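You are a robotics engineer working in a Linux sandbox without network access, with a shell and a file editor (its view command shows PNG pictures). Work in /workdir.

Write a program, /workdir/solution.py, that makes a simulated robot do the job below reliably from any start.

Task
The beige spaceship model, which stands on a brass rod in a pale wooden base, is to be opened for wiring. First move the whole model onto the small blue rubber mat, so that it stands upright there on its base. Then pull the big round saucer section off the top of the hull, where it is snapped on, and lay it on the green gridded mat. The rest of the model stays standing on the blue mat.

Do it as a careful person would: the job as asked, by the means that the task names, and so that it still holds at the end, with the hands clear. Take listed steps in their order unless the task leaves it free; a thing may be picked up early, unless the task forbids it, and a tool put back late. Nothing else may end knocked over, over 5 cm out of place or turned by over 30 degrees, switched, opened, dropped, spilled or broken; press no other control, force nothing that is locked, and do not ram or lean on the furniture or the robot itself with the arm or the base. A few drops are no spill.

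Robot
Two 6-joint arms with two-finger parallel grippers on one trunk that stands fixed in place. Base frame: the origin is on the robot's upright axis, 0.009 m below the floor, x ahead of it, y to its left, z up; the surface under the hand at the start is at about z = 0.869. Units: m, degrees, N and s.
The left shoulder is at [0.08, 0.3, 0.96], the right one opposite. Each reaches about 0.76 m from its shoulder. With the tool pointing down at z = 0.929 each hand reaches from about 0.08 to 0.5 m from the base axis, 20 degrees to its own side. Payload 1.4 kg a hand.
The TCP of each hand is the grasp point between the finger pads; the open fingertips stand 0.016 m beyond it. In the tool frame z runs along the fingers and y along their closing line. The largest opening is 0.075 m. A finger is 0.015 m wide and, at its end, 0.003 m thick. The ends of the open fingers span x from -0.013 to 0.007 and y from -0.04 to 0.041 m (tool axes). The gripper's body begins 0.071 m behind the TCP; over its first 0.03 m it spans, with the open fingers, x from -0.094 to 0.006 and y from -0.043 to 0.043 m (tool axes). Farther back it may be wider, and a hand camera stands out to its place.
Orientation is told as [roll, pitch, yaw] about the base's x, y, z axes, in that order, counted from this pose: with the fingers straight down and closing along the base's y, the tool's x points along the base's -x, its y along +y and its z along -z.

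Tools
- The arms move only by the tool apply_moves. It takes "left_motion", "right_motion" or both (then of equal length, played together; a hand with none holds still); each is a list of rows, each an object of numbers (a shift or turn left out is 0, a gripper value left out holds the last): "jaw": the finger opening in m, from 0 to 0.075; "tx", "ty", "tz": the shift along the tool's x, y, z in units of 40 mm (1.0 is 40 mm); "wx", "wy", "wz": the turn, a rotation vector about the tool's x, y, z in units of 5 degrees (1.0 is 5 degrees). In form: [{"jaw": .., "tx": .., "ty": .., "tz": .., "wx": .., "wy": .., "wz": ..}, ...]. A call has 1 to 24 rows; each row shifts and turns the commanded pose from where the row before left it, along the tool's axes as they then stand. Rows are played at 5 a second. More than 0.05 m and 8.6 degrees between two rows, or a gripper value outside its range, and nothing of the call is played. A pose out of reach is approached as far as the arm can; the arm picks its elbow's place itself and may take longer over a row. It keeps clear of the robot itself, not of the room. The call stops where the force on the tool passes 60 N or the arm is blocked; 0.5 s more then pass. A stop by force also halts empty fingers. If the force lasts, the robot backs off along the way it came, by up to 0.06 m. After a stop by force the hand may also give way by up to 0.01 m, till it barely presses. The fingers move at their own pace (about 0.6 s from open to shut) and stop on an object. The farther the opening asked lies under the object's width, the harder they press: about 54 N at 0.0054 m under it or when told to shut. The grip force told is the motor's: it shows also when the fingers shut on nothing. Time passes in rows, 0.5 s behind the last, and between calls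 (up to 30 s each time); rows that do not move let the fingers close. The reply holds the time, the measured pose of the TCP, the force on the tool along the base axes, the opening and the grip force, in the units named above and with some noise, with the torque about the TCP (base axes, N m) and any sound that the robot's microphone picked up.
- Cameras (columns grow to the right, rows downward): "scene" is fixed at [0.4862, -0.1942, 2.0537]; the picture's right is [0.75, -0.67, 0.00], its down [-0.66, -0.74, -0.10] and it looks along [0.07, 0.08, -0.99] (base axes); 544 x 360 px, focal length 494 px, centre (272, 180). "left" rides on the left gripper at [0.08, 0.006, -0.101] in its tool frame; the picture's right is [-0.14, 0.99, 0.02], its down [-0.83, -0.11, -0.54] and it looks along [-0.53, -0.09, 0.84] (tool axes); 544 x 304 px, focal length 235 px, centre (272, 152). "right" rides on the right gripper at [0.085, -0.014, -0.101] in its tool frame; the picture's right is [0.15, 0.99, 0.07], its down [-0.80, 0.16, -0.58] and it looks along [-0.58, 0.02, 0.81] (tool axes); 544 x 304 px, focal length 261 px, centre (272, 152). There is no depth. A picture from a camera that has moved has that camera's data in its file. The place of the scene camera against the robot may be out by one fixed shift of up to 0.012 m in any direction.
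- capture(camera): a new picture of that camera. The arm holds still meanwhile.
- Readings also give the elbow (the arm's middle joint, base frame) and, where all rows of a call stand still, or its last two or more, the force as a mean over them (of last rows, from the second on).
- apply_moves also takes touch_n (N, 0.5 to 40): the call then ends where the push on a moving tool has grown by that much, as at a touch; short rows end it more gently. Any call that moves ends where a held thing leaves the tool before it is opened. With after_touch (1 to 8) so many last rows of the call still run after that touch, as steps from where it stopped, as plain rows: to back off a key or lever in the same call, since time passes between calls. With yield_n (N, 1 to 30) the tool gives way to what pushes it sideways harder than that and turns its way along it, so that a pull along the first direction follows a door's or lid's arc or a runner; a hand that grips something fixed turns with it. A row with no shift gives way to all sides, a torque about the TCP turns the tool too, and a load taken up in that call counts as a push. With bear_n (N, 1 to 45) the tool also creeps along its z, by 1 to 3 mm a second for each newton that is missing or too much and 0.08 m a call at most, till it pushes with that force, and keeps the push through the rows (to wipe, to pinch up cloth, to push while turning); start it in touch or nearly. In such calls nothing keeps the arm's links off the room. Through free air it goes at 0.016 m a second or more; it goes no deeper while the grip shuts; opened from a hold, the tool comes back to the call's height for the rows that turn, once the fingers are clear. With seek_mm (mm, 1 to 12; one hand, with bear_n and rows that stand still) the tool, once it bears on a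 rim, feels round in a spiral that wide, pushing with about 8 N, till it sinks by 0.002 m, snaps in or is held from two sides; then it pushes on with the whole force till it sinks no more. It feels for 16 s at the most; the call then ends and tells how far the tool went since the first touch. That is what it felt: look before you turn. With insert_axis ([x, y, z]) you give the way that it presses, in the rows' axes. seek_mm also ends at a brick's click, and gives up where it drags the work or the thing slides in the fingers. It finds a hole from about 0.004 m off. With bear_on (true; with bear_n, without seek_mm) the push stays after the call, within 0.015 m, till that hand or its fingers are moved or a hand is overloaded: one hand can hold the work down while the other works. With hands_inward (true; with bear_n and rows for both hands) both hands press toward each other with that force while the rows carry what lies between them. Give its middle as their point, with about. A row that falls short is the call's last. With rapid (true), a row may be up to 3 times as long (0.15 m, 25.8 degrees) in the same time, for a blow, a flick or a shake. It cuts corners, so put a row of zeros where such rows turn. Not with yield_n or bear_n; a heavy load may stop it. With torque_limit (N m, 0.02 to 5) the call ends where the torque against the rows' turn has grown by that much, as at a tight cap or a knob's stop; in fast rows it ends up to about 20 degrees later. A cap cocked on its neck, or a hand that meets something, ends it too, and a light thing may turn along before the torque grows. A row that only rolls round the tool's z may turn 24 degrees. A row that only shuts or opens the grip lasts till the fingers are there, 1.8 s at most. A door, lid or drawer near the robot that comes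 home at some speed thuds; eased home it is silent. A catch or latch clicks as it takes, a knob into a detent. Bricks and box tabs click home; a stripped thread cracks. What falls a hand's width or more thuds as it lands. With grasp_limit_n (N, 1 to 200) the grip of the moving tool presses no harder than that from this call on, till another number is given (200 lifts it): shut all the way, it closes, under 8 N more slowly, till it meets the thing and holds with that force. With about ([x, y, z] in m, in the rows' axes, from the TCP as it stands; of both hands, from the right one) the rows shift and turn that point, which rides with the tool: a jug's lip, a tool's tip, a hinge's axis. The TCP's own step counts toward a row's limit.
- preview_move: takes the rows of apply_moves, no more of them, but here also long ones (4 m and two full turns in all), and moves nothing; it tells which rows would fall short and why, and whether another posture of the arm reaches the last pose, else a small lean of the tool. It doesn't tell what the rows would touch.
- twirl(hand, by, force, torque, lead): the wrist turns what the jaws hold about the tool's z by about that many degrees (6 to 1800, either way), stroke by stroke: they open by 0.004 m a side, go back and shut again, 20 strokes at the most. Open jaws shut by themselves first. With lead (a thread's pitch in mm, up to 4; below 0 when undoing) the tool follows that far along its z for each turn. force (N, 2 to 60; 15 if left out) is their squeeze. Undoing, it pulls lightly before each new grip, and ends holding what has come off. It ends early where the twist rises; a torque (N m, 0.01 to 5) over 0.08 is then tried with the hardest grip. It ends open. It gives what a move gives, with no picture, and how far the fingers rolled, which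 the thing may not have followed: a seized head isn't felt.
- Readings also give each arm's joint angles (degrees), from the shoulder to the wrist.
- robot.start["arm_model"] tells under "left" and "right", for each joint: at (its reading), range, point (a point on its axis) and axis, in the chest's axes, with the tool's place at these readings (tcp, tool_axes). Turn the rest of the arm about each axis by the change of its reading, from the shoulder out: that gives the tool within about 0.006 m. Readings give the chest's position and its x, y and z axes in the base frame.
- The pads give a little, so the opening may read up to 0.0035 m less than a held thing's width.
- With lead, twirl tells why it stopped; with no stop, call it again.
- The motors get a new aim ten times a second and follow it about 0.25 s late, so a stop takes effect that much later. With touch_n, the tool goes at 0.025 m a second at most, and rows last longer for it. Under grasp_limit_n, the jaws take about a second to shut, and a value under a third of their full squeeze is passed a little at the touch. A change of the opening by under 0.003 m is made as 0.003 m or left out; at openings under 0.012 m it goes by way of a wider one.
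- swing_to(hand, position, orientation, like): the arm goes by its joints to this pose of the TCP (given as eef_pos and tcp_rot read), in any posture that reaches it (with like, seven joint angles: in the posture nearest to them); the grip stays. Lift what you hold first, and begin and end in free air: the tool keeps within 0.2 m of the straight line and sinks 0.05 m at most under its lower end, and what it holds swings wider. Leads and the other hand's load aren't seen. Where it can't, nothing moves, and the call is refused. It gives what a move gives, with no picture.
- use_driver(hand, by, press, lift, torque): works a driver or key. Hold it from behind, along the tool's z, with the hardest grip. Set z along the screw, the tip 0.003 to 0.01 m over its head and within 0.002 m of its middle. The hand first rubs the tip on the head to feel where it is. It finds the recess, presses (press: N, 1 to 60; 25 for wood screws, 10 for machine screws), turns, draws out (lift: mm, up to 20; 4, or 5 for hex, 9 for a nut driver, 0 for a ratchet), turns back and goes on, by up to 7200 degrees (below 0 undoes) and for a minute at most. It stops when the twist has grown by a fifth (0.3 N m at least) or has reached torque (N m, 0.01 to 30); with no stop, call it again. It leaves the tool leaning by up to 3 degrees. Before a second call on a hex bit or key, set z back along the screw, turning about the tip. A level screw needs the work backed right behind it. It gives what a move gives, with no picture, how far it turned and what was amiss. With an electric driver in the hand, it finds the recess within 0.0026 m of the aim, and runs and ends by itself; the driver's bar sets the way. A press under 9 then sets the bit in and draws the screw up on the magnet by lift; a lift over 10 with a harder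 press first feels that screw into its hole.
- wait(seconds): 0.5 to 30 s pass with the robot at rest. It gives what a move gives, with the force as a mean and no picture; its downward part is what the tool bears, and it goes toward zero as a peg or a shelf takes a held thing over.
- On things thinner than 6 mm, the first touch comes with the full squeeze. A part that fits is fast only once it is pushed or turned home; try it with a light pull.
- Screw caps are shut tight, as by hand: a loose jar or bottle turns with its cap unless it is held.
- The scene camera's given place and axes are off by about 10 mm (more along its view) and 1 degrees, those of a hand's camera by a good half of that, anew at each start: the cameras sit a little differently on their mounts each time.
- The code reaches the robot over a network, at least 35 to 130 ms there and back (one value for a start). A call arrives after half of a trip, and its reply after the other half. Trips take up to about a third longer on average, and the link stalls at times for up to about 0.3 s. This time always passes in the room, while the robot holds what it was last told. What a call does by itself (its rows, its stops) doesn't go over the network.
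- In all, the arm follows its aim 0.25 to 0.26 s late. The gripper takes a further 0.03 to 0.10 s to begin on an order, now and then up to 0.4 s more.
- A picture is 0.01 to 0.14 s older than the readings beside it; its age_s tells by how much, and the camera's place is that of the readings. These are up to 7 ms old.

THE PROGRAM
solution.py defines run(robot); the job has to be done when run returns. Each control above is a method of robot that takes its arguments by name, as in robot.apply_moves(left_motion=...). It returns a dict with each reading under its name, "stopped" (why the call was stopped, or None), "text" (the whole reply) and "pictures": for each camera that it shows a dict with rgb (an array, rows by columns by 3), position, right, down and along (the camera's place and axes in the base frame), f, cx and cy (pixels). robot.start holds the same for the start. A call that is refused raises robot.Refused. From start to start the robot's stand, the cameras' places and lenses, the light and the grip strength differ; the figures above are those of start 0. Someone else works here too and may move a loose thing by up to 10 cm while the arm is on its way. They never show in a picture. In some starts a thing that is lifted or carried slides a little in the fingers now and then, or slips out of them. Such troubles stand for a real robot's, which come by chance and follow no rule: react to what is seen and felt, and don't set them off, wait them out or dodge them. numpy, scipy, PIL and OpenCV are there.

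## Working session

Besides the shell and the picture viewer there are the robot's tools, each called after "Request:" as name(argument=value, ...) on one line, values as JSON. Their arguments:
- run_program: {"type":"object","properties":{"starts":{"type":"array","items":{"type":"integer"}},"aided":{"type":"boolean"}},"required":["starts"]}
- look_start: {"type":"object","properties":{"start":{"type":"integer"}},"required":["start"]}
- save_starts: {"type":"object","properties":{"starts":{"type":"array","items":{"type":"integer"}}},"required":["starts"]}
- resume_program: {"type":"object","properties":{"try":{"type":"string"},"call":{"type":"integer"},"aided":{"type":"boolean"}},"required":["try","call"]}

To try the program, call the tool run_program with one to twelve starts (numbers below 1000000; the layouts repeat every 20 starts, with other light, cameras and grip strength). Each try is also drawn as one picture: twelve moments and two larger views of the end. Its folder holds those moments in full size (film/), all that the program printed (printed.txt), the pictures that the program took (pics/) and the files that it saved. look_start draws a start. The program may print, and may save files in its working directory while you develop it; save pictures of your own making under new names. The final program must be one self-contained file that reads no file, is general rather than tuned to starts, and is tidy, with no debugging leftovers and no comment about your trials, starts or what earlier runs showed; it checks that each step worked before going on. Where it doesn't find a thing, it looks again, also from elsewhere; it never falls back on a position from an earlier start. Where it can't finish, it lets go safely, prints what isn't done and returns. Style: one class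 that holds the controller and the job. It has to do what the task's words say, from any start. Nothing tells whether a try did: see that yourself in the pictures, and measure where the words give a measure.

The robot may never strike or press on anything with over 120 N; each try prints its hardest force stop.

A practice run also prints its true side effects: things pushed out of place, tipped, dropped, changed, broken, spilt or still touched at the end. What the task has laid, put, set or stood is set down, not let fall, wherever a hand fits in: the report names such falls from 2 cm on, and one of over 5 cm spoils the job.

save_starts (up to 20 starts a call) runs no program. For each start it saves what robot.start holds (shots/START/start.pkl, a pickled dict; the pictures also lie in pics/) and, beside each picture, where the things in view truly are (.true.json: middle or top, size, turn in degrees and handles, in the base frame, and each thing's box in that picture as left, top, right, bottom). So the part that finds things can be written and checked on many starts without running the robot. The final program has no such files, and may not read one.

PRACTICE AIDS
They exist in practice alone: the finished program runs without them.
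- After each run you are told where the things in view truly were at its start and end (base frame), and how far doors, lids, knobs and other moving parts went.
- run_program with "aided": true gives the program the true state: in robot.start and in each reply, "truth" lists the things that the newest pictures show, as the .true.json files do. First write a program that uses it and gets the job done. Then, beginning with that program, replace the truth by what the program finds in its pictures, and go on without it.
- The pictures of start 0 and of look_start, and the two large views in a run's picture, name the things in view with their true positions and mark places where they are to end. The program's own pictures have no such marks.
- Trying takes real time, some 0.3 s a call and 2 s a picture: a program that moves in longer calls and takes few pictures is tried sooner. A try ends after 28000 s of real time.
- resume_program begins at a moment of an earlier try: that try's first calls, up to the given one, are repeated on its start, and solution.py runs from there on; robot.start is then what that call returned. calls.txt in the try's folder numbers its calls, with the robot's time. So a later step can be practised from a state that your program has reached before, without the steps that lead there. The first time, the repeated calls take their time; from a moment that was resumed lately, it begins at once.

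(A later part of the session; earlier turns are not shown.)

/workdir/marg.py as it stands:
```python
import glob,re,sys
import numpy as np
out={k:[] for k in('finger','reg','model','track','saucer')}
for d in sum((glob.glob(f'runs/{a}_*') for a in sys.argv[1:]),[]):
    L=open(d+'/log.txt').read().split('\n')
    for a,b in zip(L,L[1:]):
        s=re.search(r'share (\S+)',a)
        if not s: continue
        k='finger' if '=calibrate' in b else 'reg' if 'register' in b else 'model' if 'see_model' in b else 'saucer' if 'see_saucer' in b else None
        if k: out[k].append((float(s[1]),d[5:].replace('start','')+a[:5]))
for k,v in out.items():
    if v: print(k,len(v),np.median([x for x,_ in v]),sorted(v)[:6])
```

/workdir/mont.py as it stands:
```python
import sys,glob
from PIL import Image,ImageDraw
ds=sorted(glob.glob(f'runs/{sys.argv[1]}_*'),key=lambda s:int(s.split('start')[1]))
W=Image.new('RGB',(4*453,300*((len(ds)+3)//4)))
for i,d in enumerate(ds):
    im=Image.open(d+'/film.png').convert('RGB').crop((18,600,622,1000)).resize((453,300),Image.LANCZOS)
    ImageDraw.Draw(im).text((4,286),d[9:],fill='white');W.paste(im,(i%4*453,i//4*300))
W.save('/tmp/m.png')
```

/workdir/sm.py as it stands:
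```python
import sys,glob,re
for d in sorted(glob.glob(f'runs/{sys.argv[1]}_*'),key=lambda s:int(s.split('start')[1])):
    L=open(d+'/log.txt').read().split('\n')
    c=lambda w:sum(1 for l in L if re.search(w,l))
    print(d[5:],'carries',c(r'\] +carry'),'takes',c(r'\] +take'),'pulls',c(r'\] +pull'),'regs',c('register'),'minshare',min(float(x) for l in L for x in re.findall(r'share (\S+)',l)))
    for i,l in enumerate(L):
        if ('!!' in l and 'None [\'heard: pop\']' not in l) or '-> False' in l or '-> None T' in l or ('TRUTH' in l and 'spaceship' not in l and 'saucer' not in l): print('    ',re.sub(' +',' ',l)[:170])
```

View /tmp/m.png

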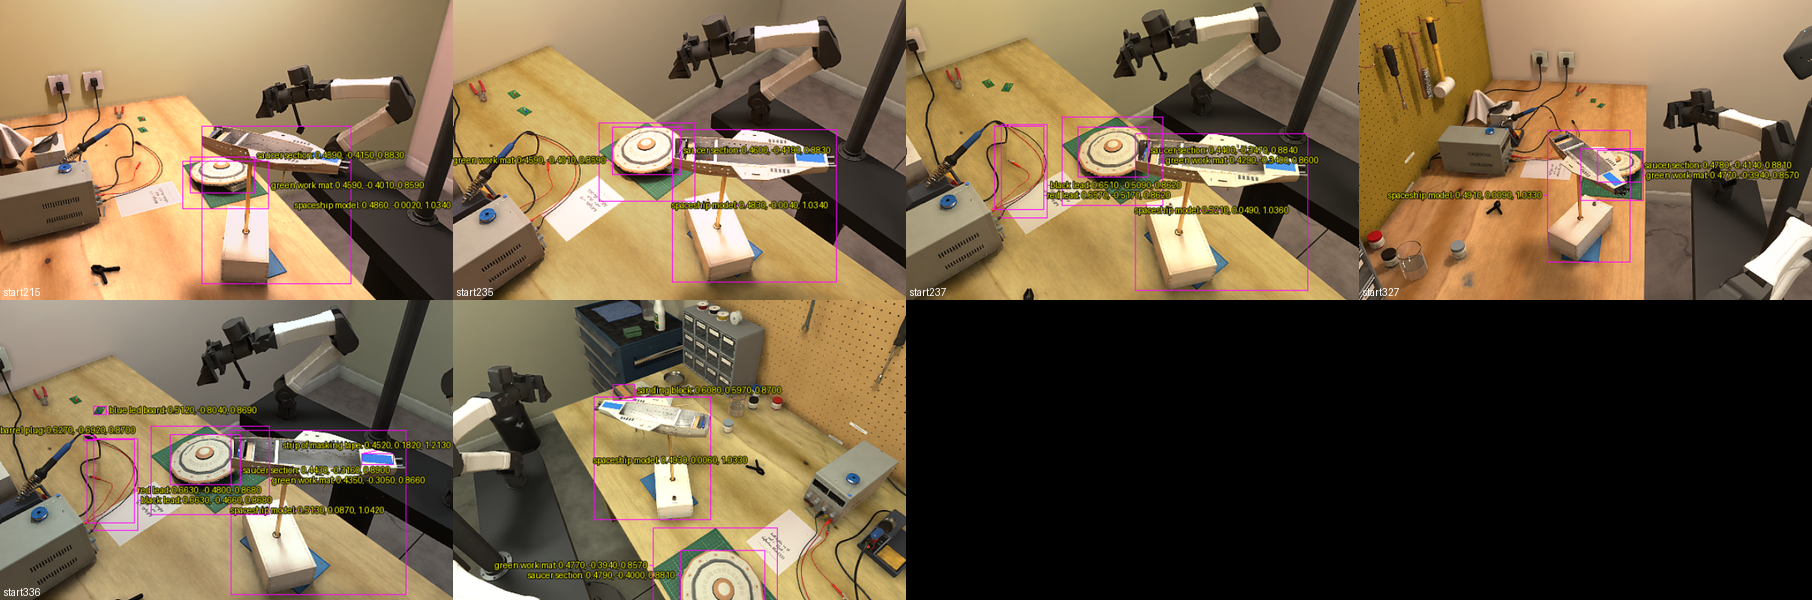

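Request:
run_program(starts=[11010,12111,13212,14313,15414,16515,17616,18717,19818,20919,21001,22006])

```text
start 11010: the program ran to its end; ended at 210 s after 115 calls; force stops 0; side effects: none; picture: runs/042_start11010/film.png
truly, at the start (base frame, m): spaceship model middle [0.718, -0.039, 1.028], turned -88.0 degrees; soldering mat top [0.494, 0.082, 0.858], turned -82.0 degrees; green work mat middle [0.434, -0.29, 0.857], turned -88.0 degrees; silicone soldering mat middle [0.494, 0.082, 0.858], turned -88.0 degrees; soft dusting brush middle [0.555, 0.521, 0.859], turned -52.0 degrees; black lead middle [0.677, -0.427, 0.859]; wiring note middle [0.701, -0.273, 0.856], its own corners [[0.598, -0.213, 0.856], [0.604, -0.343, 0.856], [0.804, -0.334, 0.856], [0.798, -0.204, 0.856]], 100% lying open; red lead middle [0.68, -0.437, 0.859]; red paint brush middle [0.648, 0.563, 0.859], turned -96.0 degrees; ribbed paint test plate middle [0.733, 0.531, 0.858], turned -81.0 degrees; barrel plug middle [0.665, -0.655, 0.861], turned -153.0 degrees; sanding block middle [0.606, 0.695, 0.87], turned -88.0 degrees
truly, at the end (base frame, m): spaceship model middle [0.467, 0.106, 1.033], turned -48.0 degrees; saucer section middle [0.435, -0.306, 0.881], turned -56.0 degrees; green work mat middle [0.434, -0.29, 0.857], turned -88.0 degrees; soft dusting brush middle [0.555, 0.521, 0.859], turned -52.0 degrees; fine yellow wire middle [0.416, 0.173, 1.111]; strip of masking tape middle [0.397, 0.195, 1.203], turned -48.0 degrees; sanding block middle [0.606, 0.695, 0.87], turned -88.0 degrees; red paint brush middle [0.648, 0.563, 0.859], turned -96.0 degrees; blue led board middle [0.558, -0.81, 0.86], turned -74.0 degrees
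truly, parts that move: fine current knob turns from 0 (shut) to 300 (open) degrees: 0 at the start, 0 to 0 on the way, 0 at the end; current knob turns from 0 (shut) to 300 (open) degrees: 150 at the start, 150 to 150 on the way, 150 at the end; fine voltage knob turns from 0 (shut) to 300 (open) degrees: 0 at the start, 0 to 0 on the way, 0 at the end; voltage knob turns from 0 (shut) to 300 (open) degrees: 0 at the start, 0 to 0 on the way, 0 at the end; clamp lever turns from 0 (shut) to 42 (open) degrees: -0 at the start, -0 to -0 on the way, -0 at the end
Done.
time 209.4

start 12111: the program ran to its end; ended at 255 s after 150 calls; force stops 0; side effects: none; picture: runs/042_start12111/film.png
truly, at the start (base frame, m): spaceship model middle [0.752, -0.1, 1.025], turned -96.0 degrees; soldering mat top [0.546, 0.049, 0.855], turned -90.0 degrees; green work mat middle [0.437, -0.311, 0.854], turned -96.0 degrees; silicone soldering mat middle [0.546, 0.049, 0.854], turned -96.0 degrees; soft dusting brush middle [0.659, 0.45, 0.856], turned -61.0 degrees; wiring note middle [0.704, -0.331, 0.852], its own corners [[0.61, -0.257, 0.852], [0.598, -0.387, 0.852], [0.797, -0.405, 0.852], [0.809, -0.275, 0.852]], 100% lying open; black lead middle [0.665, -0.474, 0.855]; red lead middle [0.667, -0.488, 0.855]; long crocodile clip middle [0.71, -0.514, 0.855], turned -53.0 degrees; red paint brush middle [0.738, 0.447, 0.856], turned -44.0 degrees; red clip lead middle [0.745, -0.448, 0.853]
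truly, at the end (base frame, m): spaceship model middle [0.524, 0.076, 1.029], turned -61.0 degrees; saucer section middle [0.446, -0.326, 0.878], turned -61.0 degrees; green work mat middle [0.437, -0.311, 0.854], turned -96.0 degrees; blue led board middle [0.477, -0.829, 0.857], turned -106.0 degrees; strip of masking tape middle [0.475, 0.178, 1.2], turned -61.0 degrees; fine yellow wire middle [0.488, 0.153, 1.108]; barrel plug middle [0.616, -0.704, 0.858], turned -162.0 degrees
truly, parts that move: clamp lever turns from 0 (shut) to 42 (open) degrees: -0 at the start, -0 to -0 on the way, -0 at the end; fine current knob turns from 0 (shut) to 300 (open) degrees: 0 at the start, 0 to 0 on the way, 0 at the end; current knob turns from 0 (shut) to 300 (open) degrees: 150 at the start, 150 to 150 on the way, 150 at the end; fine voltage knob turns from 0 (shut) to 300 (open) degrees: 0 at the start, 0 to 0 on the way, 0 at the end; voltage knob turns from 0 (shut) to 300 (open) degrees: 0 at the start, 0 to 0 on the way, 0 at the end
Done.
time 254.7

start 13212: the program ran to its end; ended at 211 s after 124 calls; force stops 0; side effects: none; picture: runs/042_start13212/film.png
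truly, at the start (base frame, m): spaceship model middle [0.734, -0.131, 1.039], turned -95.0 degrees; soldering mat top [0.526, 0.016, 0.87], turned -89.0 degrees; green work mat middle [0.422, -0.346, 0.868], turned -95.0 degrees; silicone soldering mat middle [0.526, 0.016, 0.869], turned -95.0 degrees; soft dusting brush middle [0.654, 0.486, 0.871], turned -86.0 degrees; black lead middle [0.647, -0.509, 0.87]; red lead middle [0.652, -0.519, 0.87]
truly, at the end (base frame, m): spaceship model middle [0.504, 0.045, 1.044], turned -55.0 degrees; saucer section middle [0.415, -0.358, 0.892], turned -69.0 degrees; green work mat middle [0.422, -0.346, 0.868], turned -95.0 degrees; soft dusting brush middle [0.654, 0.486, 0.871], turned -86.0 degrees
truly, parts that move: fine current knob turns from 0 (shut) to 300 (open) degrees: 0 at the start, 0 to 0 on the way, 0 at the end; current knob turns from 0 (shut) to 300 (open) degrees: 150 at the start, 150 to 150 on the way, 150 at the end; fine voltage knob turns from 0 (shut) to 300 (open) degrees: 0 at the start, 0 to 0 on the way, 0 at the end; voltage knob turns from 0 (shut) to 300 (open) degrees: 0 at the start, 0 to 0 on the way, 0 at the end; clamp lever turns from 0 (shut) to 42 (open) degrees: -0 at the start, -0 to -0 on the way, -0 at the end
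Done.
time 210.7

start 14313: the program ran to its end; ended at 189 s after 114 calls; force stops 0; side effects: none; picture: runs/042_start14313/film.png
truly, at the start (base frame, m): spaceship model middle [0.705, 0.13, 1.025], turned -92.0 degrees; soldering mat top [0.488, 0.263, 0.856], turned -86.0 degrees; silicone soldering mat middle [0.488, 0.263, 0.855], turned -92.0 degrees; green work mat middle [0.408, -0.105, 0.854], turned -92.0 degrees; red lead middle [0.65, -0.262, 0.856]; black lead middle [0.648, -0.249, 0.856]; long crocodile clip middle [0.657, -0.279, 0.855], turned -99.0 degrees; red clip lead middle [0.72, -0.21, 0.854]; wiring note middle [0.675, -0.103, 0.853], its own corners [[0.576, -0.038, 0.853], [0.575, -0.168, 0.853], [0.775, -0.169, 0.853], [0.776, -0.039, 0.853]], 100% lying open; soldering iron cord middle [0.791, -0.278, 0.892]; soldering iron middle [0.825, -0.265, 1.001], turned -92.0 degrees; heat dial middle [0.835, -0.268, 0.892], turned to 0.0 degrees (shut 0.0, open 270.0); red paint brush middle [0.666, 0.66, 0.857], turned -80.0 degrees; strip of masking tape middle [0.715, 0.243, 1.196], turned -92.0 degrees
truly, at the end (base frame, m): spaceship model middle [0.463, 0.29, 1.03], turned -51.0 degrees; strip of masking tape middle [0.398, 0.383, 1.201], turned -51.0 degrees; fine enamelled wire middle [0.452, 0.262, 1.035]
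truly, parts that move: heat dial turns from 0 (shut) to 270 (open) degrees: 0 at the start, 0 to 0 on the way, 0 at the end; red rocker switch turns from -12 (shut) to 12 (open) degrees: -12 at the start, -12 to -12 on the way, -12 at the end; fine current knob turns from 0 (shut) to 300 (open) degrees: 0 at the start, 0 to 0 on the way, 0 at the end; current knob turns from 0 (shut) to 300 (open) degrees: 150 at the start, 150 to 150 on the way, 150 at the end; fine voltage knob turns from 0 (shut) to 300 (open) degrees: 0 at the start, 0 to 0 on the way, 0 at the end; voltage knob turns from 0 (shut) to 300 (open) degrees: 0 at the start, 0 to 0 on the way, 0 at the end; power button slides from 0 (shut) to 4 (open) mm: -0 at the start, -0 to -0 on the way, -0 at the end; clamp lever turns from 0 (shut) to 42 (open) degrees: -0 at the start, -0 to -0 on the way, -0 at the end
Done.
time 188.6

start 15414: the program ran to its end; ended at 188 s after 116 calls; force stops 0; side effects: none; picture: runs/042_start15414/film.png
truly, at the start (base frame, m): spaceship model middle [0.723, -0.114, 1.041], turned -95.0 degrees; soldering mat top [0.513, 0.03, 0.871], turned -89.0 degrees; green work mat middle [0.414, -0.334, 0.87], turned -95.0 degrees; silicone soldering mat middle [0.513, 0.03, 0.87], turned -95.0 degrees; soft dusting brush middle [0.629, 0.492, 0.872], turned -55.0 degrees; black lead middle [0.646, -0.49, 0.871]; red lead middle [0.647, -0.503, 0.871]
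truly, at the end (base frame, m): spaceship model middle [0.491, 0.057, 1.045], turned -54.0 degrees; saucer section middle [0.411, -0.345, 0.894], turned -68.0 degrees; green work mat middle [0.414, -0.334, 0.87], turned -95.0 degrees
truly, parts that move: fine current knob turns from 0 (shut) to 300 (open) degrees: 0 at the start, 0 to 0 on the way, 0 at the end; current knob turns from 0 (shut) to 300 (open) degrees: 150 at the start, 150 to 150 on the way, 150 at the end; fine voltage knob turns from 0 (shut) to 300 (open) degrees: 0 at the start, 0 to 0 on the way, 0 at the end; voltage knob turns from 0 (shut) to 300 (open) degrees: 0 at the start, 0 to 0 on the way, 0 at the end; power button slides from 0 (shut) to 4 (open) mm: -0 at the start, -0 to -0 on the way, -0 at the end; clamp lever turns from 0 (shut) to 42 (open) degrees: -0 at the start, -0 to -0 on the way, -0 at the end
Done.
time 188.2

start 16515: the program ran to its end; ended at 208 s after 122 calls; force stops 0; side effects: none; picture: runs/042_start16515/film.png
truly, at the start (base frame, m): spaceship model middle [0.735, -0.141, 1.03], turned -87.0 degrees; soldering mat top [0.507, -0.028, 0.86], turned -81.0 degrees; green work mat middle [0.459, -0.401, 0.859], turned -87.0 degrees; soft dusting brush middle [0.572, 0.395, 0.861], turned -64.0 degrees; red paint brush middle [0.598, 0.421, 0.861], turned -63.0 degrees; silicone soldering mat middle [0.507, -0.028, 0.859], turned -87.0 degrees; wiring note middle [0.726, -0.376, 0.857], its own corners [[0.621, -0.319, 0.857], [0.631, -0.449, 0.857], [0.831, -0.434, 0.857], [0.821, -0.304, 0.857]], 100% lying open; sanding block middle [0.601, 0.589, 0.872], turned -87.0 degrees; black lead middle [0.707, -0.53, 0.861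]; red lead middle [0.71, -0.541, 0.861]; wooden stirring stick middle [0.791, 0.306, 0.858], turned -72.0 degrees; long crocodile clip middle [0.723, -0.592, 0.86], turned -118.0 degrees; red clip lead middle [0.787, -0.503, 0.861]; long clip jaw middle [0.716, -0.603, 0.864], turned to -0.0 degrees (shut 0.0, open 22.0)
truly, at the end (base frame, m): spaceship model middle [0.481, -0.005, 1.034], turned -47.0 degrees; saucer section middle [0.46, -0.409, 0.883], turned -77.0 degrees; green work mat middle [0.459, -0.401, 0.859], turned -87.0 degrees; soft dusting brush middle [0.572, 0.395, 0.861], turned -64.0 degrees; red paint brush middle [0.598, 0.421, 0.861], turned -63.0 degrees
truly, parts that move: long clip jaw turns from 0 (shut) to 22 (open) degrees: -0 at the start, -0 to -0 on the way, -0 at the end; fine current knob turns from 0 (shut) to 300 (open) degrees: 0 at the start, 0 to 0 on the way, 0 at the end; current knob turns from 0 (shut) to 300 (open) degrees: 150 at the start, 150 to 150 on the way, 150 at the end; fine voltage knob turns from 0 (shut) to 300 (open) degrees: 0 at the start, 0 to 0 on the way, 0 at the end; voltage knob turns from 0 (shut) to 300 (open) degrees: 0 at the start, 0 to 0 on the way, 0 at the end; power button slides from 0 (shut) to 4 (open) mm: -0 at the start, -0 to -0 on the way, -0 at the end; clamp lever turns from 0 (shut) to 42 (open) degrees: -0 at the start, -0 to -0 on the way, -0 at the end
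Done.
time 207.6

start 17616: the program ran to its end; ended at 209 s after 120 calls; force stops 0; side effects: none; picture: runs/042_start17616/film.png
truly, at the start (base frame, m): spaceship model middle [0.743, -0.084, 1.037], turned -94.0 degrees; soldering mat top [0.533, 0.059, 0.868], turned -88.0 degrees; green work mat middle [0.435, -0.305, 0.866], turned -94.0 degrees; silicone soldering mat middle [0.533, 0.059, 0.867], turned -94.0 degrees; soft dusting brush middle [0.66, 0.529, 0.868], turned -73.0 degrees; red paint brush middle [0.737, 0.495, 0.868], turned -94.0 degrees; wiring note middle [0.703, -0.316, 0.865], its own corners [[0.607, -0.246, 0.865], [0.599, -0.375, 0.865], [0.799, -0.387, 0.865], [0.806, -0.257, 0.865]], 100% lying open; black lead middle [0.663, -0.466, 0.868]; red lead middle [0.663, -0.48, 0.868]; ribbed paint test plate middle [0.815, 0.462, 0.867], turned -107.0 degrees
truly, at the end (base frame, m): spaceship model middle [0.509, 0.084, 1.042], turned -55.0 degrees; saucer section middle [0.435, -0.317, 0.89], turned -62.0 degrees; green work mat middle [0.435, -0.305, 0.866], turned -94.0 degrees; blue led board middle [0.512, -0.804, 0.869], turned -141.0 degrees; barrel plug middle [0.627, -0.692, 0.87], turned -159.0 degrees; red lead middle [0.663, -0.48, 0.868]; black lead middle [0.663, -0.466, 0.868]; strip of masking tape middle [0.45, 0.18, 1.213], turned -55.0 degrees; soft dusting brush middle [0.66, 0.529, 0.868], turned -73.0 degrees
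truly, parts that move: fine current knob turns from 0 (shut) to 300 (open) degrees: 0 at the start, 0 to 0 on the way, 0 at the end; current knob turns from 0 (shut) to 300 (open) degrees: 150 at the start, 150 to 150 on the way, 150 at the end; fine voltage knob turns from 0 (shut) to 300 (open) degrees: 0 at the start, 0 to 0 on the way, 0 at the end; voltage knob turns from 0 (shut) to 300 (open) degrees: 0 at the start, 0 to 0 on the way, 0 at the end; power button slides from 0 (shut) to 4 (open) mm: -0 at the start, -0 to -0 on the way, -0 at the end; minus terminal turns from 0 (shut) to 360 (open) degrees: -0 at the start, -0 to -0 on the way, -0 at the end; clamp lever turns from 0 (shut) to 42 (open) degrees: -0 at the start, -0 to -0 on the way, -0 at the end
Done.
time 208.9

start 18717: the program ran to its end; ended at 211 s after 125 calls; force stops 0; side effects: none; picture: runs/042_start18717/film.png
truly, at the start (base frame, m): spaceship model middle [0.745, -0.131, 1.031], turned -96.0 degrees; soldering mat top [0.54, 0.02, 0.861], turned -90.0 degrees; green work mat middle [0.429, -0.34, 0.86], turned -96.0 degrees; wiring note middle [0.696, -0.361, 0.858], its own corners [[0.603, -0.287, 0.858], [0.59, -0.416, 0.858], [0.79, -0.435, 0.858], [0.802, -0.306, 0.858]], 100% lying open; silicone soldering mat middle [0.54, 0.02, 0.861], turned -96.0 degrees; black lead middle [0.651, -0.509, 0.862]; red lead middle [0.657, -0.517, 0.862]; soft dusting brush middle [0.676, 0.502, 0.862], turned -88.0 degrees; red clip lead middle [0.723, -0.464, 0.86]; long crocodile clip middle [0.68, -0.544, 0.86], turned -80.0 degrees; red paint brush middle [0.759, 0.421, 0.862], turned -110.0 degrees; long clip jaw middle [0.682, -0.557, 0.865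], turned to -0.0 degrees (shut 0.0, open 22.0)
truly, at the end (base frame, m): spaceship model middle [0.524, 0.044, 1.036], turned -57.0 degrees; saucer section middle [0.431, -0.347, 0.884], turned -70.0 degrees; green work mat middle [0.429, -0.34, 0.86], turned -96.0 degrees; black lead middle [0.651, -0.509, 0.862]; red lead middle [0.657, -0.517, 0.862]; barrel plug middle [0.607, -0.733, 0.864], turned -161.0 degrees
truly, parts that move: long clip jaw turns from 0 (shut) to 22 (open) degrees: -0 at the start, -0 to -0 on the way, -0 at the end; fine current knob turns from 0 (shut) to 300 (open) degrees: 0 at the start, 0 to 0 on the way, 0 at the end; current knob turns from 0 (shut) to 300 (open) degrees: 150 at the start, 150 to 150 on the way, 150 at the end; fine voltage knob turns from 0 (shut) to 300 (open) degrees: 0 at the start, 0 to 0 on the way, 0 at the end; voltage knob turns from 0 (shut) to 300 (open) degrees: 0 at the start, 0 to 0 on the way, 0 at the end; power button slides from 0 (shut) to 4 (open) mm: -0 at the start, -0 to -0 on the way, -0 at the end; clamp lever turns from 0 (shut) to 42 (open) degrees: -0 at the start, -0 to -0 on the way, -0 at the end
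Done.
time 211.2

start 19818: the program ran to its end; ended at 263 s after 163 calls; force stops 0; side effects: none; picture: runs/042_start19818/film.png
truly, at the start (base frame, m): spaceship model middle [0.756, -0.095, 1.027], turned -95.0 degrees; soldering mat top [0.547, 0.05, 0.857], turned -89.0 degrees; green work mat middle [0.447, -0.313, 0.856], turned -95.0 degrees; silicone soldering mat middle [0.547, 0.05, 0.856], turned -95.0 degrees; soft dusting brush middle [0.651, 0.478, 0.858], turned -150.0 degrees; wiring note middle [0.714, -0.327, 0.854], its own corners [[0.619, -0.255, 0.854], [0.61, -0.385, 0.854], [0.81, -0.398, 0.854], [0.818, -0.268, 0.854]], 100% lying open; black lead middle [0.671, -0.482, 0.858]; red lead middle [0.675, -0.487, 0.858]; red clip lead middle [0.739, -0.415, 0.856]; red paint brush middle [0.771, 0.482, 0.858], turned -103.0 degrees
truly, at the end (base frame, m): spaceship model middle [0.524, 0.075, 1.031], turned -56.0 degrees; saucer section middle [0.458, -0.321, 0.88], turned -62.0 degrees; green work mat middle [0.447, -0.313, 0.856], turned -95.0 degrees; soft dusting brush middle [0.651, 0.478, 0.858], turned -150.0 degrees; black lead middle [0.671, -0.482, 0.858]; strip of masking tape middle [0.467, 0.174, 1.202], turned -56.0 degrees; fine yellow wire middle [0.483, 0.149, 1.11]; barrel plug middle [0.636, -0.702, 0.86], turned -160.0 degrees; red lead middle [0.675, -0.487, 0.858]; blue led board middle [0.527, -0.839, 0.859], turned -119.0 degrees
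truly, parts that move: fine current knob turns from 0 (shut) to 300 (open) degrees: 0 at the start, 0 to 0 on the way, 0 at the end; current knob turns from 0 (shut) to 300 (open) degrees: 150 at the start, 150 to 150 on the way, 150 at the end; fine voltage knob turns from 0 (shut) to 300 (open) degrees: 0 at the start, 0 to 0 on the way, 0 at the end; voltage knob turns from 0 (shut) to 300 (open) degrees: 0 at the start, 0 to 0 on the way, 0 at the end; clamp lever turns from 0 (shut) to 42 (open) degrees: -0 at the start, -0 to -0 on the way, -0 at the end
Done.
time 262.6

start 20919: the program ran to its end; ended at 216 s after 127 calls; force stops 0; side effects: none; picture: runs/042_start20919/film.png
truly, at the start (base frame, m): spaceship model middle [0.751, -0.136, 1.034], turned -97.0 degrees; soldering mat top [0.546, 0.016, 0.865], turned -91.0 degrees; green work mat middle [0.434, -0.344, 0.863], turned -97.0 degrees; wiring note middle [0.7, -0.366, 0.862], its own corners [[0.607, -0.291, 0.862], [0.594, -0.421, 0.862], [0.793, -0.44, 0.862], [0.806, -0.311, 0.862]], 100% lying open; silicone soldering mat middle [0.546, 0.016, 0.864], turned -97.0 degrees; black lead middle [0.66, -0.508, 0.865]; soft dusting brush middle [0.689, 0.484, 0.866], turned -98.0 degrees; red lead middle [0.66, -0.522, 0.865]; long crocodile clip middle [0.674, -0.501, 0.864], turned -137.0 degrees; red clip lead middle [0.739, -0.44, 0.865]; red paint brush middle [0.774, 0.454, 0.866], turned -104.0 degrees
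truly, at the end (base frame, m): spaceship model middle [0.526, 0.042, 1.039], turned -58.0 degrees; saucer section middle [0.435, -0.353, 0.887], turned -67.0 degrees; green work mat middle [0.434, -0.344, 0.863], turned -97.0 degrees; black lead middle [0.66, -0.508, 0.865]; red lead middle [0.66, -0.522, 0.865]; barrel plug middle [0.609, -0.738, 0.867], turned -163.0 degrees
truly, parts that move: fine current knob turns from 0 (shut) to 300 (open) degrees: 0 at the start, 0 to 0 on the way, 0 at the end; current knob turns from 0 (shut) to 300 (open) degrees: 150 at the start, 150 to 150 on the way, 150 at the end; fine voltage knob turns from 0 (shut) to 300 (open) degrees: 0 at the start, 0 to 0 on the way, 0 at the end; voltage knob turns from 0 (shut) to 300 (open) degrees: 0 at the start, 0 to 0 on the way, 0 at the end; clamp lever turns from 0 (shut) to 42 (open) degrees: -0 at the start, -0 to -0 on the way, -0 at the end
Done.
time 215.8

start 21001: the program ran to its end; ended at 186 s after 112 calls; force stops 0; side effects: none; picture: runs/042_start21001/film.png
truly, at the start (base frame, m): spaceship model middle [0.73, 0.219, 1.032], turned -84.0 degrees; soldering mat top [0.497, 0.322, 0.862], turned -78.0 degrees; silicone soldering mat middle [0.497, 0.322, 0.862], turned -84.0 degrees; green work mat middle [0.466, -0.054, 0.861], turned -84.0 degrees; barrel plug middle [0.725, -0.4, 0.865], turned -149.0 degrees; blue led board middle [0.663, -0.518, 0.865], turned -62.0 degrees; black lead middle [0.719, -0.171, 0.863]; red lead middle [0.73, -0.174, 0.864]; long crocodile clip middle [0.756, -0.264, 0.862], turned -132.0 degrees; red clip lead middle [0.812, -0.167, 0.863]; wiring note middle [0.732, -0.017, 0.86], its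 own corners [[0.624, 0.036, 0.86], [0.64, -0.093, 0.86], [0.839, -0.069, 0.86], [0.823, 0.06, 0.86]], 100% lying open; red led board middle [0.68, -0.644, 0.865], turned -84.0 degrees
truly, at the end (base frame, m): spaceship model middle [0.473, 0.352, 1.037], turned -54.0 degrees; fine yellow wire middle [0.428, 0.424, 1.115]; strip of masking tape middle [0.412, 0.447, 1.207], turned -54.0 degrees; blue led board middle [0.663, -0.518, 0.865], turned -62.0 degrees
truly, parts that move: heat dial turns from 0 (shut) to 270 (open) degrees: 0 at the start, 0 to 0 on the way, 0 at the end; fine current knob turns from 0 (shut) to 300 (open) degrees: 0 at the start, 0 to 0 on the way, 0 at the end; current knob turns from 0 (shut) to 300 (open) degrees: 150 at the start, 150 to 150 on the way, 150 at the end; fine voltage knob turns from 0 (shut) to 300 (open) degrees: 0 at the start, 0 to 0 on the way, 0 at the end; voltage knob turns from 0 (shut) to 300 (open) degrees: 0 at the start, 0 to 0 on the way, 0 at the end; power button slides from 0 (shut) to 4 (open) mm: -0 at the start, -0 to -0 on the way, -0 at the end; minus terminal turns from 0 (shut) to 360 (open) degrees: -0 at the start, -0 to -0 on the way, -0 at the end; earth terminal turns from 0 (shut) to 360 (open) degrees: 0 at the start, 0 to 0 on the way, 0 at the end
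Done.
time 185.6

start 22006: the program ran to its end; ended at 181 s after 112 calls; force stops 0; side effects: none; picture: runs/042_start22006/film.png
truly, at the start (base frame, m): spaceship model middle [0.716, 0.096, 1.033], turned -91.0 degrees; soldering mat top [0.497, 0.226, 0.863], turned -85.0 degrees; silicone soldering mat middle [0.497, 0.226, 0.862], turned -91.0 degrees; green work mat middle [0.422, -0.143, 0.861], turned -91.0 degrees; black lead middle [0.66, -0.29, 0.863]; red lead middle [0.662, -0.3, 0.863]; long crocodile clip middle [0.685, -0.333, 0.862], turned -135.0 degrees; wiring note middle [0.69, -0.138, 0.86], its own corners [[0.589, -0.073, 0.86], [0.59, -0.203, 0.86], [0.79, -0.202, 0.86], [0.789, -0.072, 0.86]], 100% lying open; red clip lead middle [0.739, -0.243, 0.861]; soft dusting brush middle [0.556, 0.679, 0.864], turned -91.0 degrees; soldering iron cord middle [0.818, -0.302, 0.898]; soldering iron middle [0.842, -0.297, 1.008], turned -91.0 degrees; red paint brush middle [0.689, 0.644, 0.864], turned -94.0 degrees
truly, at the end (base frame, m): spaceship model middle [0.47, 0.253, 1.037], turned -51.0 degrees; strip of masking tape middle [0.404, 0.345, 1.208], turned -51.0 degrees; blue led board middle [0.575, -0.653, 0.865], turned -47.0 degrees; barrel plug middle [0.639, -0.517, 0.866], turned -156.0 degrees; red led board middle [0.565, -0.755, 0.865], turned -91.0 degrees; saucer section middle [0.428, -0.161, 0.885], turned -36.0 degrees; green work mat middle [0.422, -0.143, 0.861], turned -91.0 degrees; soft dusting brush middle [0.556, 0.679, 0.864], turned -91.0 degrees
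truly, parts that move: heat dial turns from 0 (shut) to 270 (open) degrees: 0 at the start, 0 to 0 on the way, 0 at the end; red rocker switch turns from -12 (shut) to 12 (open) degrees: -12 at the start, -12 to -12 on the way, -12 at the end; fine current knob turns from 0 (shut) to 300 (open) degrees: 0 at the start, 0 to 0 on the way, 0 at the end; current knob turns from 0 (shut) to 300 (open) degrees: 150 at the start, 150 to 150 on the way, 150 at the end; fine voltage knob turns from 0 (shut) to 300 (open) degrees: 0 at the start, 0 to 0 on the way, 0 at the end; voltage knob turns from 0 (shut) to 300 (open) degrees: 0 at the start, 0 to 0 on the way, 0 at the end; power button slides from 0 (shut) to 4 (open) mm: -0 at the start, -0 to -0 on the way, -0 at the end; earth terminal turns from 0 (shut) to 360 (open) degrees: 0 at the start, 0 to 0 on the way, 0 at the end
Done.
time 181.3
```

```bash
cd /workdir && python3 sm.py 042; python3 marg.py 042; grep -c search runs/042_*/log.txt | tr '\n' ' '; python3 mont.py 042; for s in 042_start12111 042_start19818 041_start237; do echo; echo $s; awk '/\] +carry/{c++} c==1' runs/$s/log.txt | grep -E "track|bear|move |set_jaw|see_model" | sed 's/  */ /g' | cut -c1-170 | head -24; done
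```

```text
042_start11010 carries 1 takes 3 pulls 1 regs 14 minshare 0.13
042_start12111 carries 2 takes 4 pulls 1 regs 18 minshare 0.2
042_start13212 carries 1 takes 3 pulls 1 regs 15 minshare 0.27
     [ 1] move left T[0.305 0.298 1.113][-179.6 0.1 179.5] 0.040 -> False err[ 2. -0. -0.][-0. -0.4 -0.1] F[-0.3 -1.1 -1.1] w0.0749 g0.1
     [ 4] move right T[ 0.237 -0.462 1.114][-179.7 0.1 179.9] 0.040 -> False err[ 1. -1. -0.][-0.1 -0.2 0. ] F[-2.2 1.3 -2.7] w0.0749 g0.1
042_start14313 carries 1 takes 3 pulls 1 regs 14 minshare 0.12
042_start15414 carries 1 takes 3 pulls 1 regs 15 minshare 0.08
     [ 1] move left T[0.306 0.298 1.113][-179.7 0.1 179.5] 0.040 -> False err[ 2. -1. -0.][ 0.1 -0.4 -0.1] F[0.6 0.6 0.6] w0.0749 g0.1
     [ 4] move right T[ 0.236 -0.463 1.115][-179.5 -0.1 179.7] 0.040 -> False err[ 1. -1. -0.][-0.3 -0.4 -0. ] F[-0.5 1.3 -2. ] w0.0749 g0.1
042_start16515 carries 1 takes 3 pulls 1 regs 14 minshare 0.11
042_start17616 carries 1 takes 3 pulls 1 regs 14 minshare 0.18
042_start18717 carries 1 takes 3 pulls 1 regs 15 minshare 0.14
042_start19818 carries 2 takes 4 pulls 1 regs 20 minshare 0.15
042_start20919 carries 1 takes 3 pulls 1 regs 16 minshare 0.16
042_start21001 carries 1 takes 3 pulls 1 regs 14 minshare 0.19
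042_start22006 carries 1 takes 3 pulls 1 regs 14 minshare 0.12
finger 24 0.725 [(0.57, '042_15414[  3]'), (0.61, '042_20919[  3]'), (0.63, '042_21001[  3]'), (0.64, '042_13212[  6]'), (0.65, '042_11010[  3]'), (0.65, '042_18717[  3]')]
reg 183 0.77 [(0.64, '042_16515[ 10]'), (0.66, '042_18717[ 66]'), (0.68, '042_12111[ 57]'), (0.69, '042_12111[ 22]'), (0.69, '042_14313[ 71]'), (0.69, '042_18717[ 73]')]
model 180 0.8 [(0.72, '042_12111[150]'), (0.72, '042_17616[120]'), (0.73, '042_13212[124]'), (0.74, '042_19818[163]'), (0.74, '042_21001[112]'), (0.77, '042_16515[ 17]')]
saucer 24 0.92 [(0.91, '042_11010[106]'), (0.91, '042_12111[141]'), (0.91, '042_12111[150]'), (0.91, '042_13212[115]'), (0.91, '042_14313[114]'), (0.91, '042_18717[125]')]
runs/042_start11010/log.txt:1 runs/042_start12111/log.txt:1 runs/042_start13212/log.txt:1 runs/042_start14313/log.txt:1 runs/042_start15414/log.txt:1 runs/042_start16515/log.txt:1 runs/042_start17616/log.txt:1 runs/042_start18717/log.txt:1 runs/042_start19818/log.txt:1 runs/042_start20919/log.txt:1 runs/042_start21001/log.txt:1 runs/042_start22006/log.txt:1 
042_start12111
[ 32] bear right 5.000 -> True err[ 2. -1. 1.][-0.1 -0. 0. ] F[-12.5 -3.5 -3.7] w0.0084 g43.3
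[ 33] bear right 6.000 -> True err[ 2. -1. 3.][-0.1 -0.3 0. ] F[10.8 4.1 -1.9] w0.0084 g43.4
[ 34] bear right 7.000 -> True err[2. 1. 5.][ 0.5 -1. 0.2] F[-5.8 -1.4 -5.5] w0.0084 g43.6
[ 35] bear right 8.000 -> True err[ 3. 0. 10.][ 0.9 -2.1 0.1] F[ 2.3 1. -5.6] w0.0084 g43.5
[ 36] move right H[ 0.77 -0.162 1.081]az-12 dip0.0 0.006 6.500 -> True err[ 2. -1. 4.][ 0.6 -0.9 -0.1] F[ 5.7 2.2 -5.9] w0.0084 g43.9
[ 37] track right H[0.001 0.015 0.201]az85 dip0.3 -> H[0.002 0.014 0.203]az85 dip0.1 T[ 0.762 -0.156 0.882][ 1. 0.9 -96.7] bench 0.8550 
[ 38] move right H[ 0.739 -0.127 1.088]az-5 dip0.1 0.012 -> True err[ 5. -4. 30.][ 1.8 -4.6 -0.4] F[10.2 3. -3.1] w0.0095 g48.8
[ 41] track right H[0.002 0.014 0.203]az85 dip0.1 -> H[-0.003 0.008 0.256]az88 dip-6.3 T[ 0.721 -0.119 0.861][ -2.2 2.7 -93.1] bench 0.8550 
[ 42] move right H[ 0.73 -0.117 1.113]az-5 dip-6.3 0.004 0.000 -> True err[ 2. -0. -2.][-0. 0. 0.1] F[8.9 2.2 0.9] w0.0095 g49.2
[ 43] track right H[-0.003 0.008 0.256]az88 dip-6.3 -> H[-0.002 0.008 0.257]az88 dip-6.3 T[ 0.724 -0.12 0.854][ -0. -0.1 -93. ] bench 0.8550 
[ 44] set_jaw right 0.034 24 -> True err[ 2. 0. -3.][0. 0.1 0.3] F[ 0.2 -0.4 -0.3] w0.0336 g0.1
[ 45] move right H[ 0.735 -0.122 1.06 ]az-8 dip-0.0 0.008 -> True err[-2. 1. 8.][-0.2 -0.8 0.4] F[-2.8 -1.1 0.8] w0.0336 g0.0
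[ 47] move right H[ 0.617 -0.106 1.06 ]az-8 dip-0.0 0.015 -> True err[ 4. -1. -12.][-0.7 1.5 -0.1] F[ 4.9 1.9 -0.5] w0.0336 g0.0
[ 48] set_jaw right 0.075 -> True err[ 4. -1. -13.][-0.8 1.7 -0.1] F[-1.3 -0.2 -1. ] w0.0749 g0.0
[ 49] see_model scene ns -> True T[ 0.723 -0.125 0.853][ 0. 0. -90.8] bench 0.8550 
[ 51] see_model scene ns -> True T[ 0.723 -0.125 0.853][ 0. 0. -90.8] bench 0.8550 
[ 53] set_jaw right 0.034 -> True err[-1. -2. 3.][ 0. -0.2 0. ] F[-2.2 -1.8 0.7] w0.0339 g0.0
[ 54] move right H[ 0.625 -0.08 1.055]az-26 dip-0.0 0.012 -> True err[-2. -2. 3.][-0. -0.2 -0.1] F[-3.9 -3.2 -0.5] w0.0339 g0.1
[ 56] see_model scene ns -> True T[ 0.723 -0.125 0.852][ 0. 0. -90.8] bench 0.8550 
[ 58] move right H[ 0.689 -0.11 1.055]az-26 dip-0.0 0.012 -> True err[-2. 2. 3.][ 0. -0.6 -0.3] F[-6.5 -3.4 -0.7] w0.0339 g0.1
[ 59] see_model scene ns -> True T[ 0.724 -0.125 0.852][ 0. 0. -90.8] bench 0.8550 
[ 61] move right H[ 0.734 -0.132 1.054]az-26 dip-0.0 0.012 -> True err[-1. 2. 2.][ 0.3 -0.6 -0.1] F[-2.9 -1. -1. ] w0.0339 g0.0
[ 63] see_model scene ns -> True T[ 0.724 -0.125 0.852][ 0. 0. -90.8] bench 0.8550 
[ 65] set_jaw right 0.000 50 -> True err[-0. 1. -1.][-0.4 0.4 0. ] F[-5.3 -1.7 0. ] w0.0088 g40.5

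042_start19818
[ 33] bear right 5.000 -> True err[-0. 0. 3.][-0.9 -0.2 -0.1] F[-2.6 -1. -2.6] w0.0088 g54.8
[ 34] bear right 6.000 -> True err[-0. 1. 5.][-0.5 -0.3 -0.1] F[-11.1 -4.6 -6.3] w0.0088 g55.4
[ 35] bear right 7.000 -> True err[1. 1. 9.][ 0.6 -1.1 -0.1] F[-8.6 -2.2 -7.5] w0.0088 g55.3
[ 36] bear right 8.000 -> True err[ 2. 2. 14.][ 1.1 -2.4 -0.1] F[ 3.2 2. -4.7] w0.0088 g55.4
[ 37] move right H[ 0.775 -0.153 1.086]az-15 dip0.1 0.006 6.500 -> True err[-0. 2. 10.][ 1. -1.4 0.1] F[-10.3 -3.1 -8.6] w0.0088 g54.5
[ 39] track right H[0.004 0.013 0.203]az80 dip-0.0 -> H[0.003 0.013 0.206]az80 dip-0.3 T[ 0.763 -0.143 0.88 ][ -0.1 1.5 -94.6] bench 0.8591 
[ 40] move right H[ 0.742 -0.117 1.095]az-8 dip-0.3 0.012 -> True err[ 5. -4. -14.][-0.3 1.4 -0.3] F[10.7 4.1 -5.4] w0.0088 g54.7
[ 43] track right H[0.003 0.013 0.206]az80 dip-0.3 -> H[0.001 0.008 0.257]az87 dip-5.1 T[ 0.729 -0.1 0.864][ -1.1 3. -95.3] bench 0.8591 
[ 44] move right H[ 0.737 -0.102 1.118]az-8 dip-5.1 0.004 0.000 -> True err[ 0. -3. -3.][0.4 0.6 0.1] F[-10. -5.4 -3.2] w0.0095 g55.6
[ 45] track right H[0.001 0.008 0.257]az87 dip-5.1 -> H[0.001 0.008 0.257]az87 dip-5.0 T[ 0.727 -0.102 0.858][ -0.6 0.2 -95.1] bench 0.8591 
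[ 46] set_jaw right 0.034 24 -> True err[-1. -0. -5.][-0.3 1.2 0.6] F[0.1 0. 0.1] w0.0345 g0.2
[ 47] move right H[ 0.738 -0.106 1.064]az-15 dip-0.0 0.008 -> True err[-1. -3. 9.][ 0.2 -0.8 -0.1] F[-6.7 -4. -0.4] w0.0345 g0.0
[ 49] move right H[ 0.622 -0.075 1.064]az-15 dip-0.0 0.015 -> True err[ 4. 2. -13.][-0.9 1.6 0. ] F[4. 2.1 0.8] w0.0345 g0.0
[ 50] set_jaw right 0.075 -> True err[ 4. 2. -12.][-0.7 1.3 0.1] F[ 3.5 1.6 -1.3] w0.0745 g0.1
[ 51] see_model scene ns -> True T[ 0.729 -0.11 0.857][ 0. 0. -95.] bench 0.8591 
[ 53] see_model scene ns -> True T[ 0.729 -0.11 0.857][ 0. 0. -95.] bench 0.8591 
[ 55] set_jaw right 0.034 -> True err[-1. -3. 4.][ 0.4 -0.3 -0.1] F[-4. -3.9 0.5] w0.0345 g0.1
[ 56] move right H[ 0.63 -0.065 1.059]az-25 dip-0.0 0.012 -> True err[-0. -3. 5.][ 0.5 -0.4 -0. ] F[-3.9 -3.4 -0.2] w0.0345 g0.0
[ 58] see_model scene ns -> True T[ 0.729 -0.11 0.857][ 0. 0. -95.] bench 0.8592 
[ 60] move right H[ 0.694 -0.095 1.059]az-25 dip-0.0 0.012 -> True err[-3. 3. 3.][-0.2 0.1 -0.1] F[-6.6 -2.8 -0.3] w0.0345 g0.2
[ 62] see_model scene ns -> True T[ 0.728 -0.109 0.857][ 0. 0. -95.] bench 0.8592 
[ 64] move right H[ 0.739 -0.115 1.059]az-25 dip-0.0 0.012 -> True err[-1. 1. 2.][-0.1 -0.4 -0.1] F[-8.7 -4.1 -0.4] w0.0345 g0.0
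[ 66] see_model scene ns -> True T[ 0.728 -0.109 0.857][ 0. 0. -94.9] bench 0.8591 
[ 68] set_jaw right 0.000 50 -> True err[ 1. -0. -2.][-0.9 0.8 0.4] F[3.5 2.3 2.5] w0.0088 g55.0

041_start237
[ 32] bear right 5.000 -> True err[0. 0. 5.][-0.8 -0.1 0.5] F[ 0.7 0. -2.6] w0.0089 g51.7
[ 33] bear right 6.000 -> True err[0. 1. 6.][-0.8 -0.2 0.5] F[-3.4 -0.5 -5.4] w0.0089 g51.2
[ 34] bear right 7.000 -> True err[1. 1. 8.][-0.3 -1.1 0.4] F[ 4.9 2.1 -3. ] w0.0089 g50.7
[ 35] bear right 8.000 -> True err[ 1. 1. 12.][ 0.4 -2.2 0.4] F[-1.4 0.2 -5.7] w0.0089 g51.5
[ 36] move right H[ 0.761 -0.196 1.085]az-28 dip-0.1 0.006 6.500 -> True err[1. 1. 0.][ 0.7 -1. 0.2] F[-4.9 -1.6 -8.3] w0.0089 g51.2
[ 38] track right H[0.006 0.012 0.204]az70 dip-0.2 -> H[0.005 0.012 0.206]az71 dip-0.5 T[ 0.752 -0.184 0.883][ 0.3 1.4 -98.2] bench 0.8595 
[ 39] move right H[ 0.731 -0.158 1.096]az-21 dip-0.5 0.012 -> True err[ 3. -5. 28.][ 1.9 -4.5 -0.8] F[ 8. 3.5 -1.2] w0.0096 g55.7
[ 42] track right H[0.005 0.012 0.206]az71 dip-0.5 -> H[-0.001 0.005 0.257]az83 dip-6.6 T[ 0.721 -0.142 0.865][ -2.1 3.6 -103.8] bench 0.8595 
[ 43] move right H[ 0.726 -0.142 1.119]az-21 dip-6.6 0.004 0.000 -> True err[-0. -1. -2.][0.3 0.7 0.1] F[-5.3 -3.5 -1.6] w0.0096 g55.2
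[ 44] track right H[-0.001 0.005 0.257]az83 dip-6.6 -> H[-0.001 0.006 0.257]az83 dip-6.5 T[ 0.717 -0.142 0.861][ -0.8 0.2 -103.7] bench 0.8595 
[ 45] set_jaw right 0.034 24 -> True err[-1. 2. -4.][-0.1 1.2 0.7] F[-2.6 -0.8 -1.1] w0.0337 g0.0
[ 46] move right H[ 0.726 -0.15 1.064]az-34 dip-0.0 0.008 -> True err[-1. 0. 7.][-0. -0.4 0.5] F[-6.6 -2.8 -0.6] w0.0337 g0.0
[ 48] move right H[ 0.626 -0.083 1.064]az-34 dip-0.0 0.015 -> True err[ 5. -0. -14.][-0.5 0.9 -0. ] F[6. 3.5 0.2] w0.0337 g0.1
[ 49] set_jaw right 0.075 -> True err[ 4. -1. -15.][-0.7 1.2 -0.3] F[ 4.8 2.8 -1. ] w0.0746 g0.0
[ 50] see_model scene ns -> True T[ 0.72 -0.139 0.86 ][ 0. 0. -105.5] bench 0.8595 
[ 52] see_model scene ns -> True T[ 0.72 -0.139 0.86 ][ 0. 0. -105.5] bench 0.8595 
[ 54] set_jaw right 0.034 -> True err[-0. -2. 4.][ 0.2 -0.5 0.2] F[-2.1 -0.9 -0.5] w0.0337 g0.1
[ 55] move right H[ 0.631 -0.078 1.061]az-35 dip-0.0 0.012 -> True err[-0. -2. 4.][ 0.2 -0.5 0. ] F[-1.2 -1.4 0.4] w0.0337 g0.0
[ 57] see_model scene ns -> True T[ 0.72 -0.139 0.86 ][ 0. 0. -105.5] bench 0.8595 
[ 59] move right H[ 0.688 -0.119 1.062]az-35 dip-0.0 0.012 -> True err[-3. 2. 2.][ 0.2 -0.1 -0.2] F[-7.4 -4. -0.2] w0.0337 g0.1
[ 61] see_model scene ns -> True T[ 0.72 -0.14 0.86][ 0. 0. -105.4] bench 0.8595 
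[ 63] move right H[ 0.729 -0.148 1.062]az-35 dip-0.0 0.012 -> True err[-0. 0. -0.][-0. -0.1 -0.1] F[-14.5 -6.2 -0.7] w0.0337 g0.1
[ 64] see_model scene ns -> True T[ 0.72 -0.14 0.86][ 0. 0. -105.5] bench 0.8596 
[ 66] move right H[ 0.729 -0.148 1.062]az-36 dip-0.0 0.012 -> True err[ 1. -0. 1.][ 0.1 -0.4 0.1] F[-8. -3.6 -1.1] w0.0337 g0.0
```

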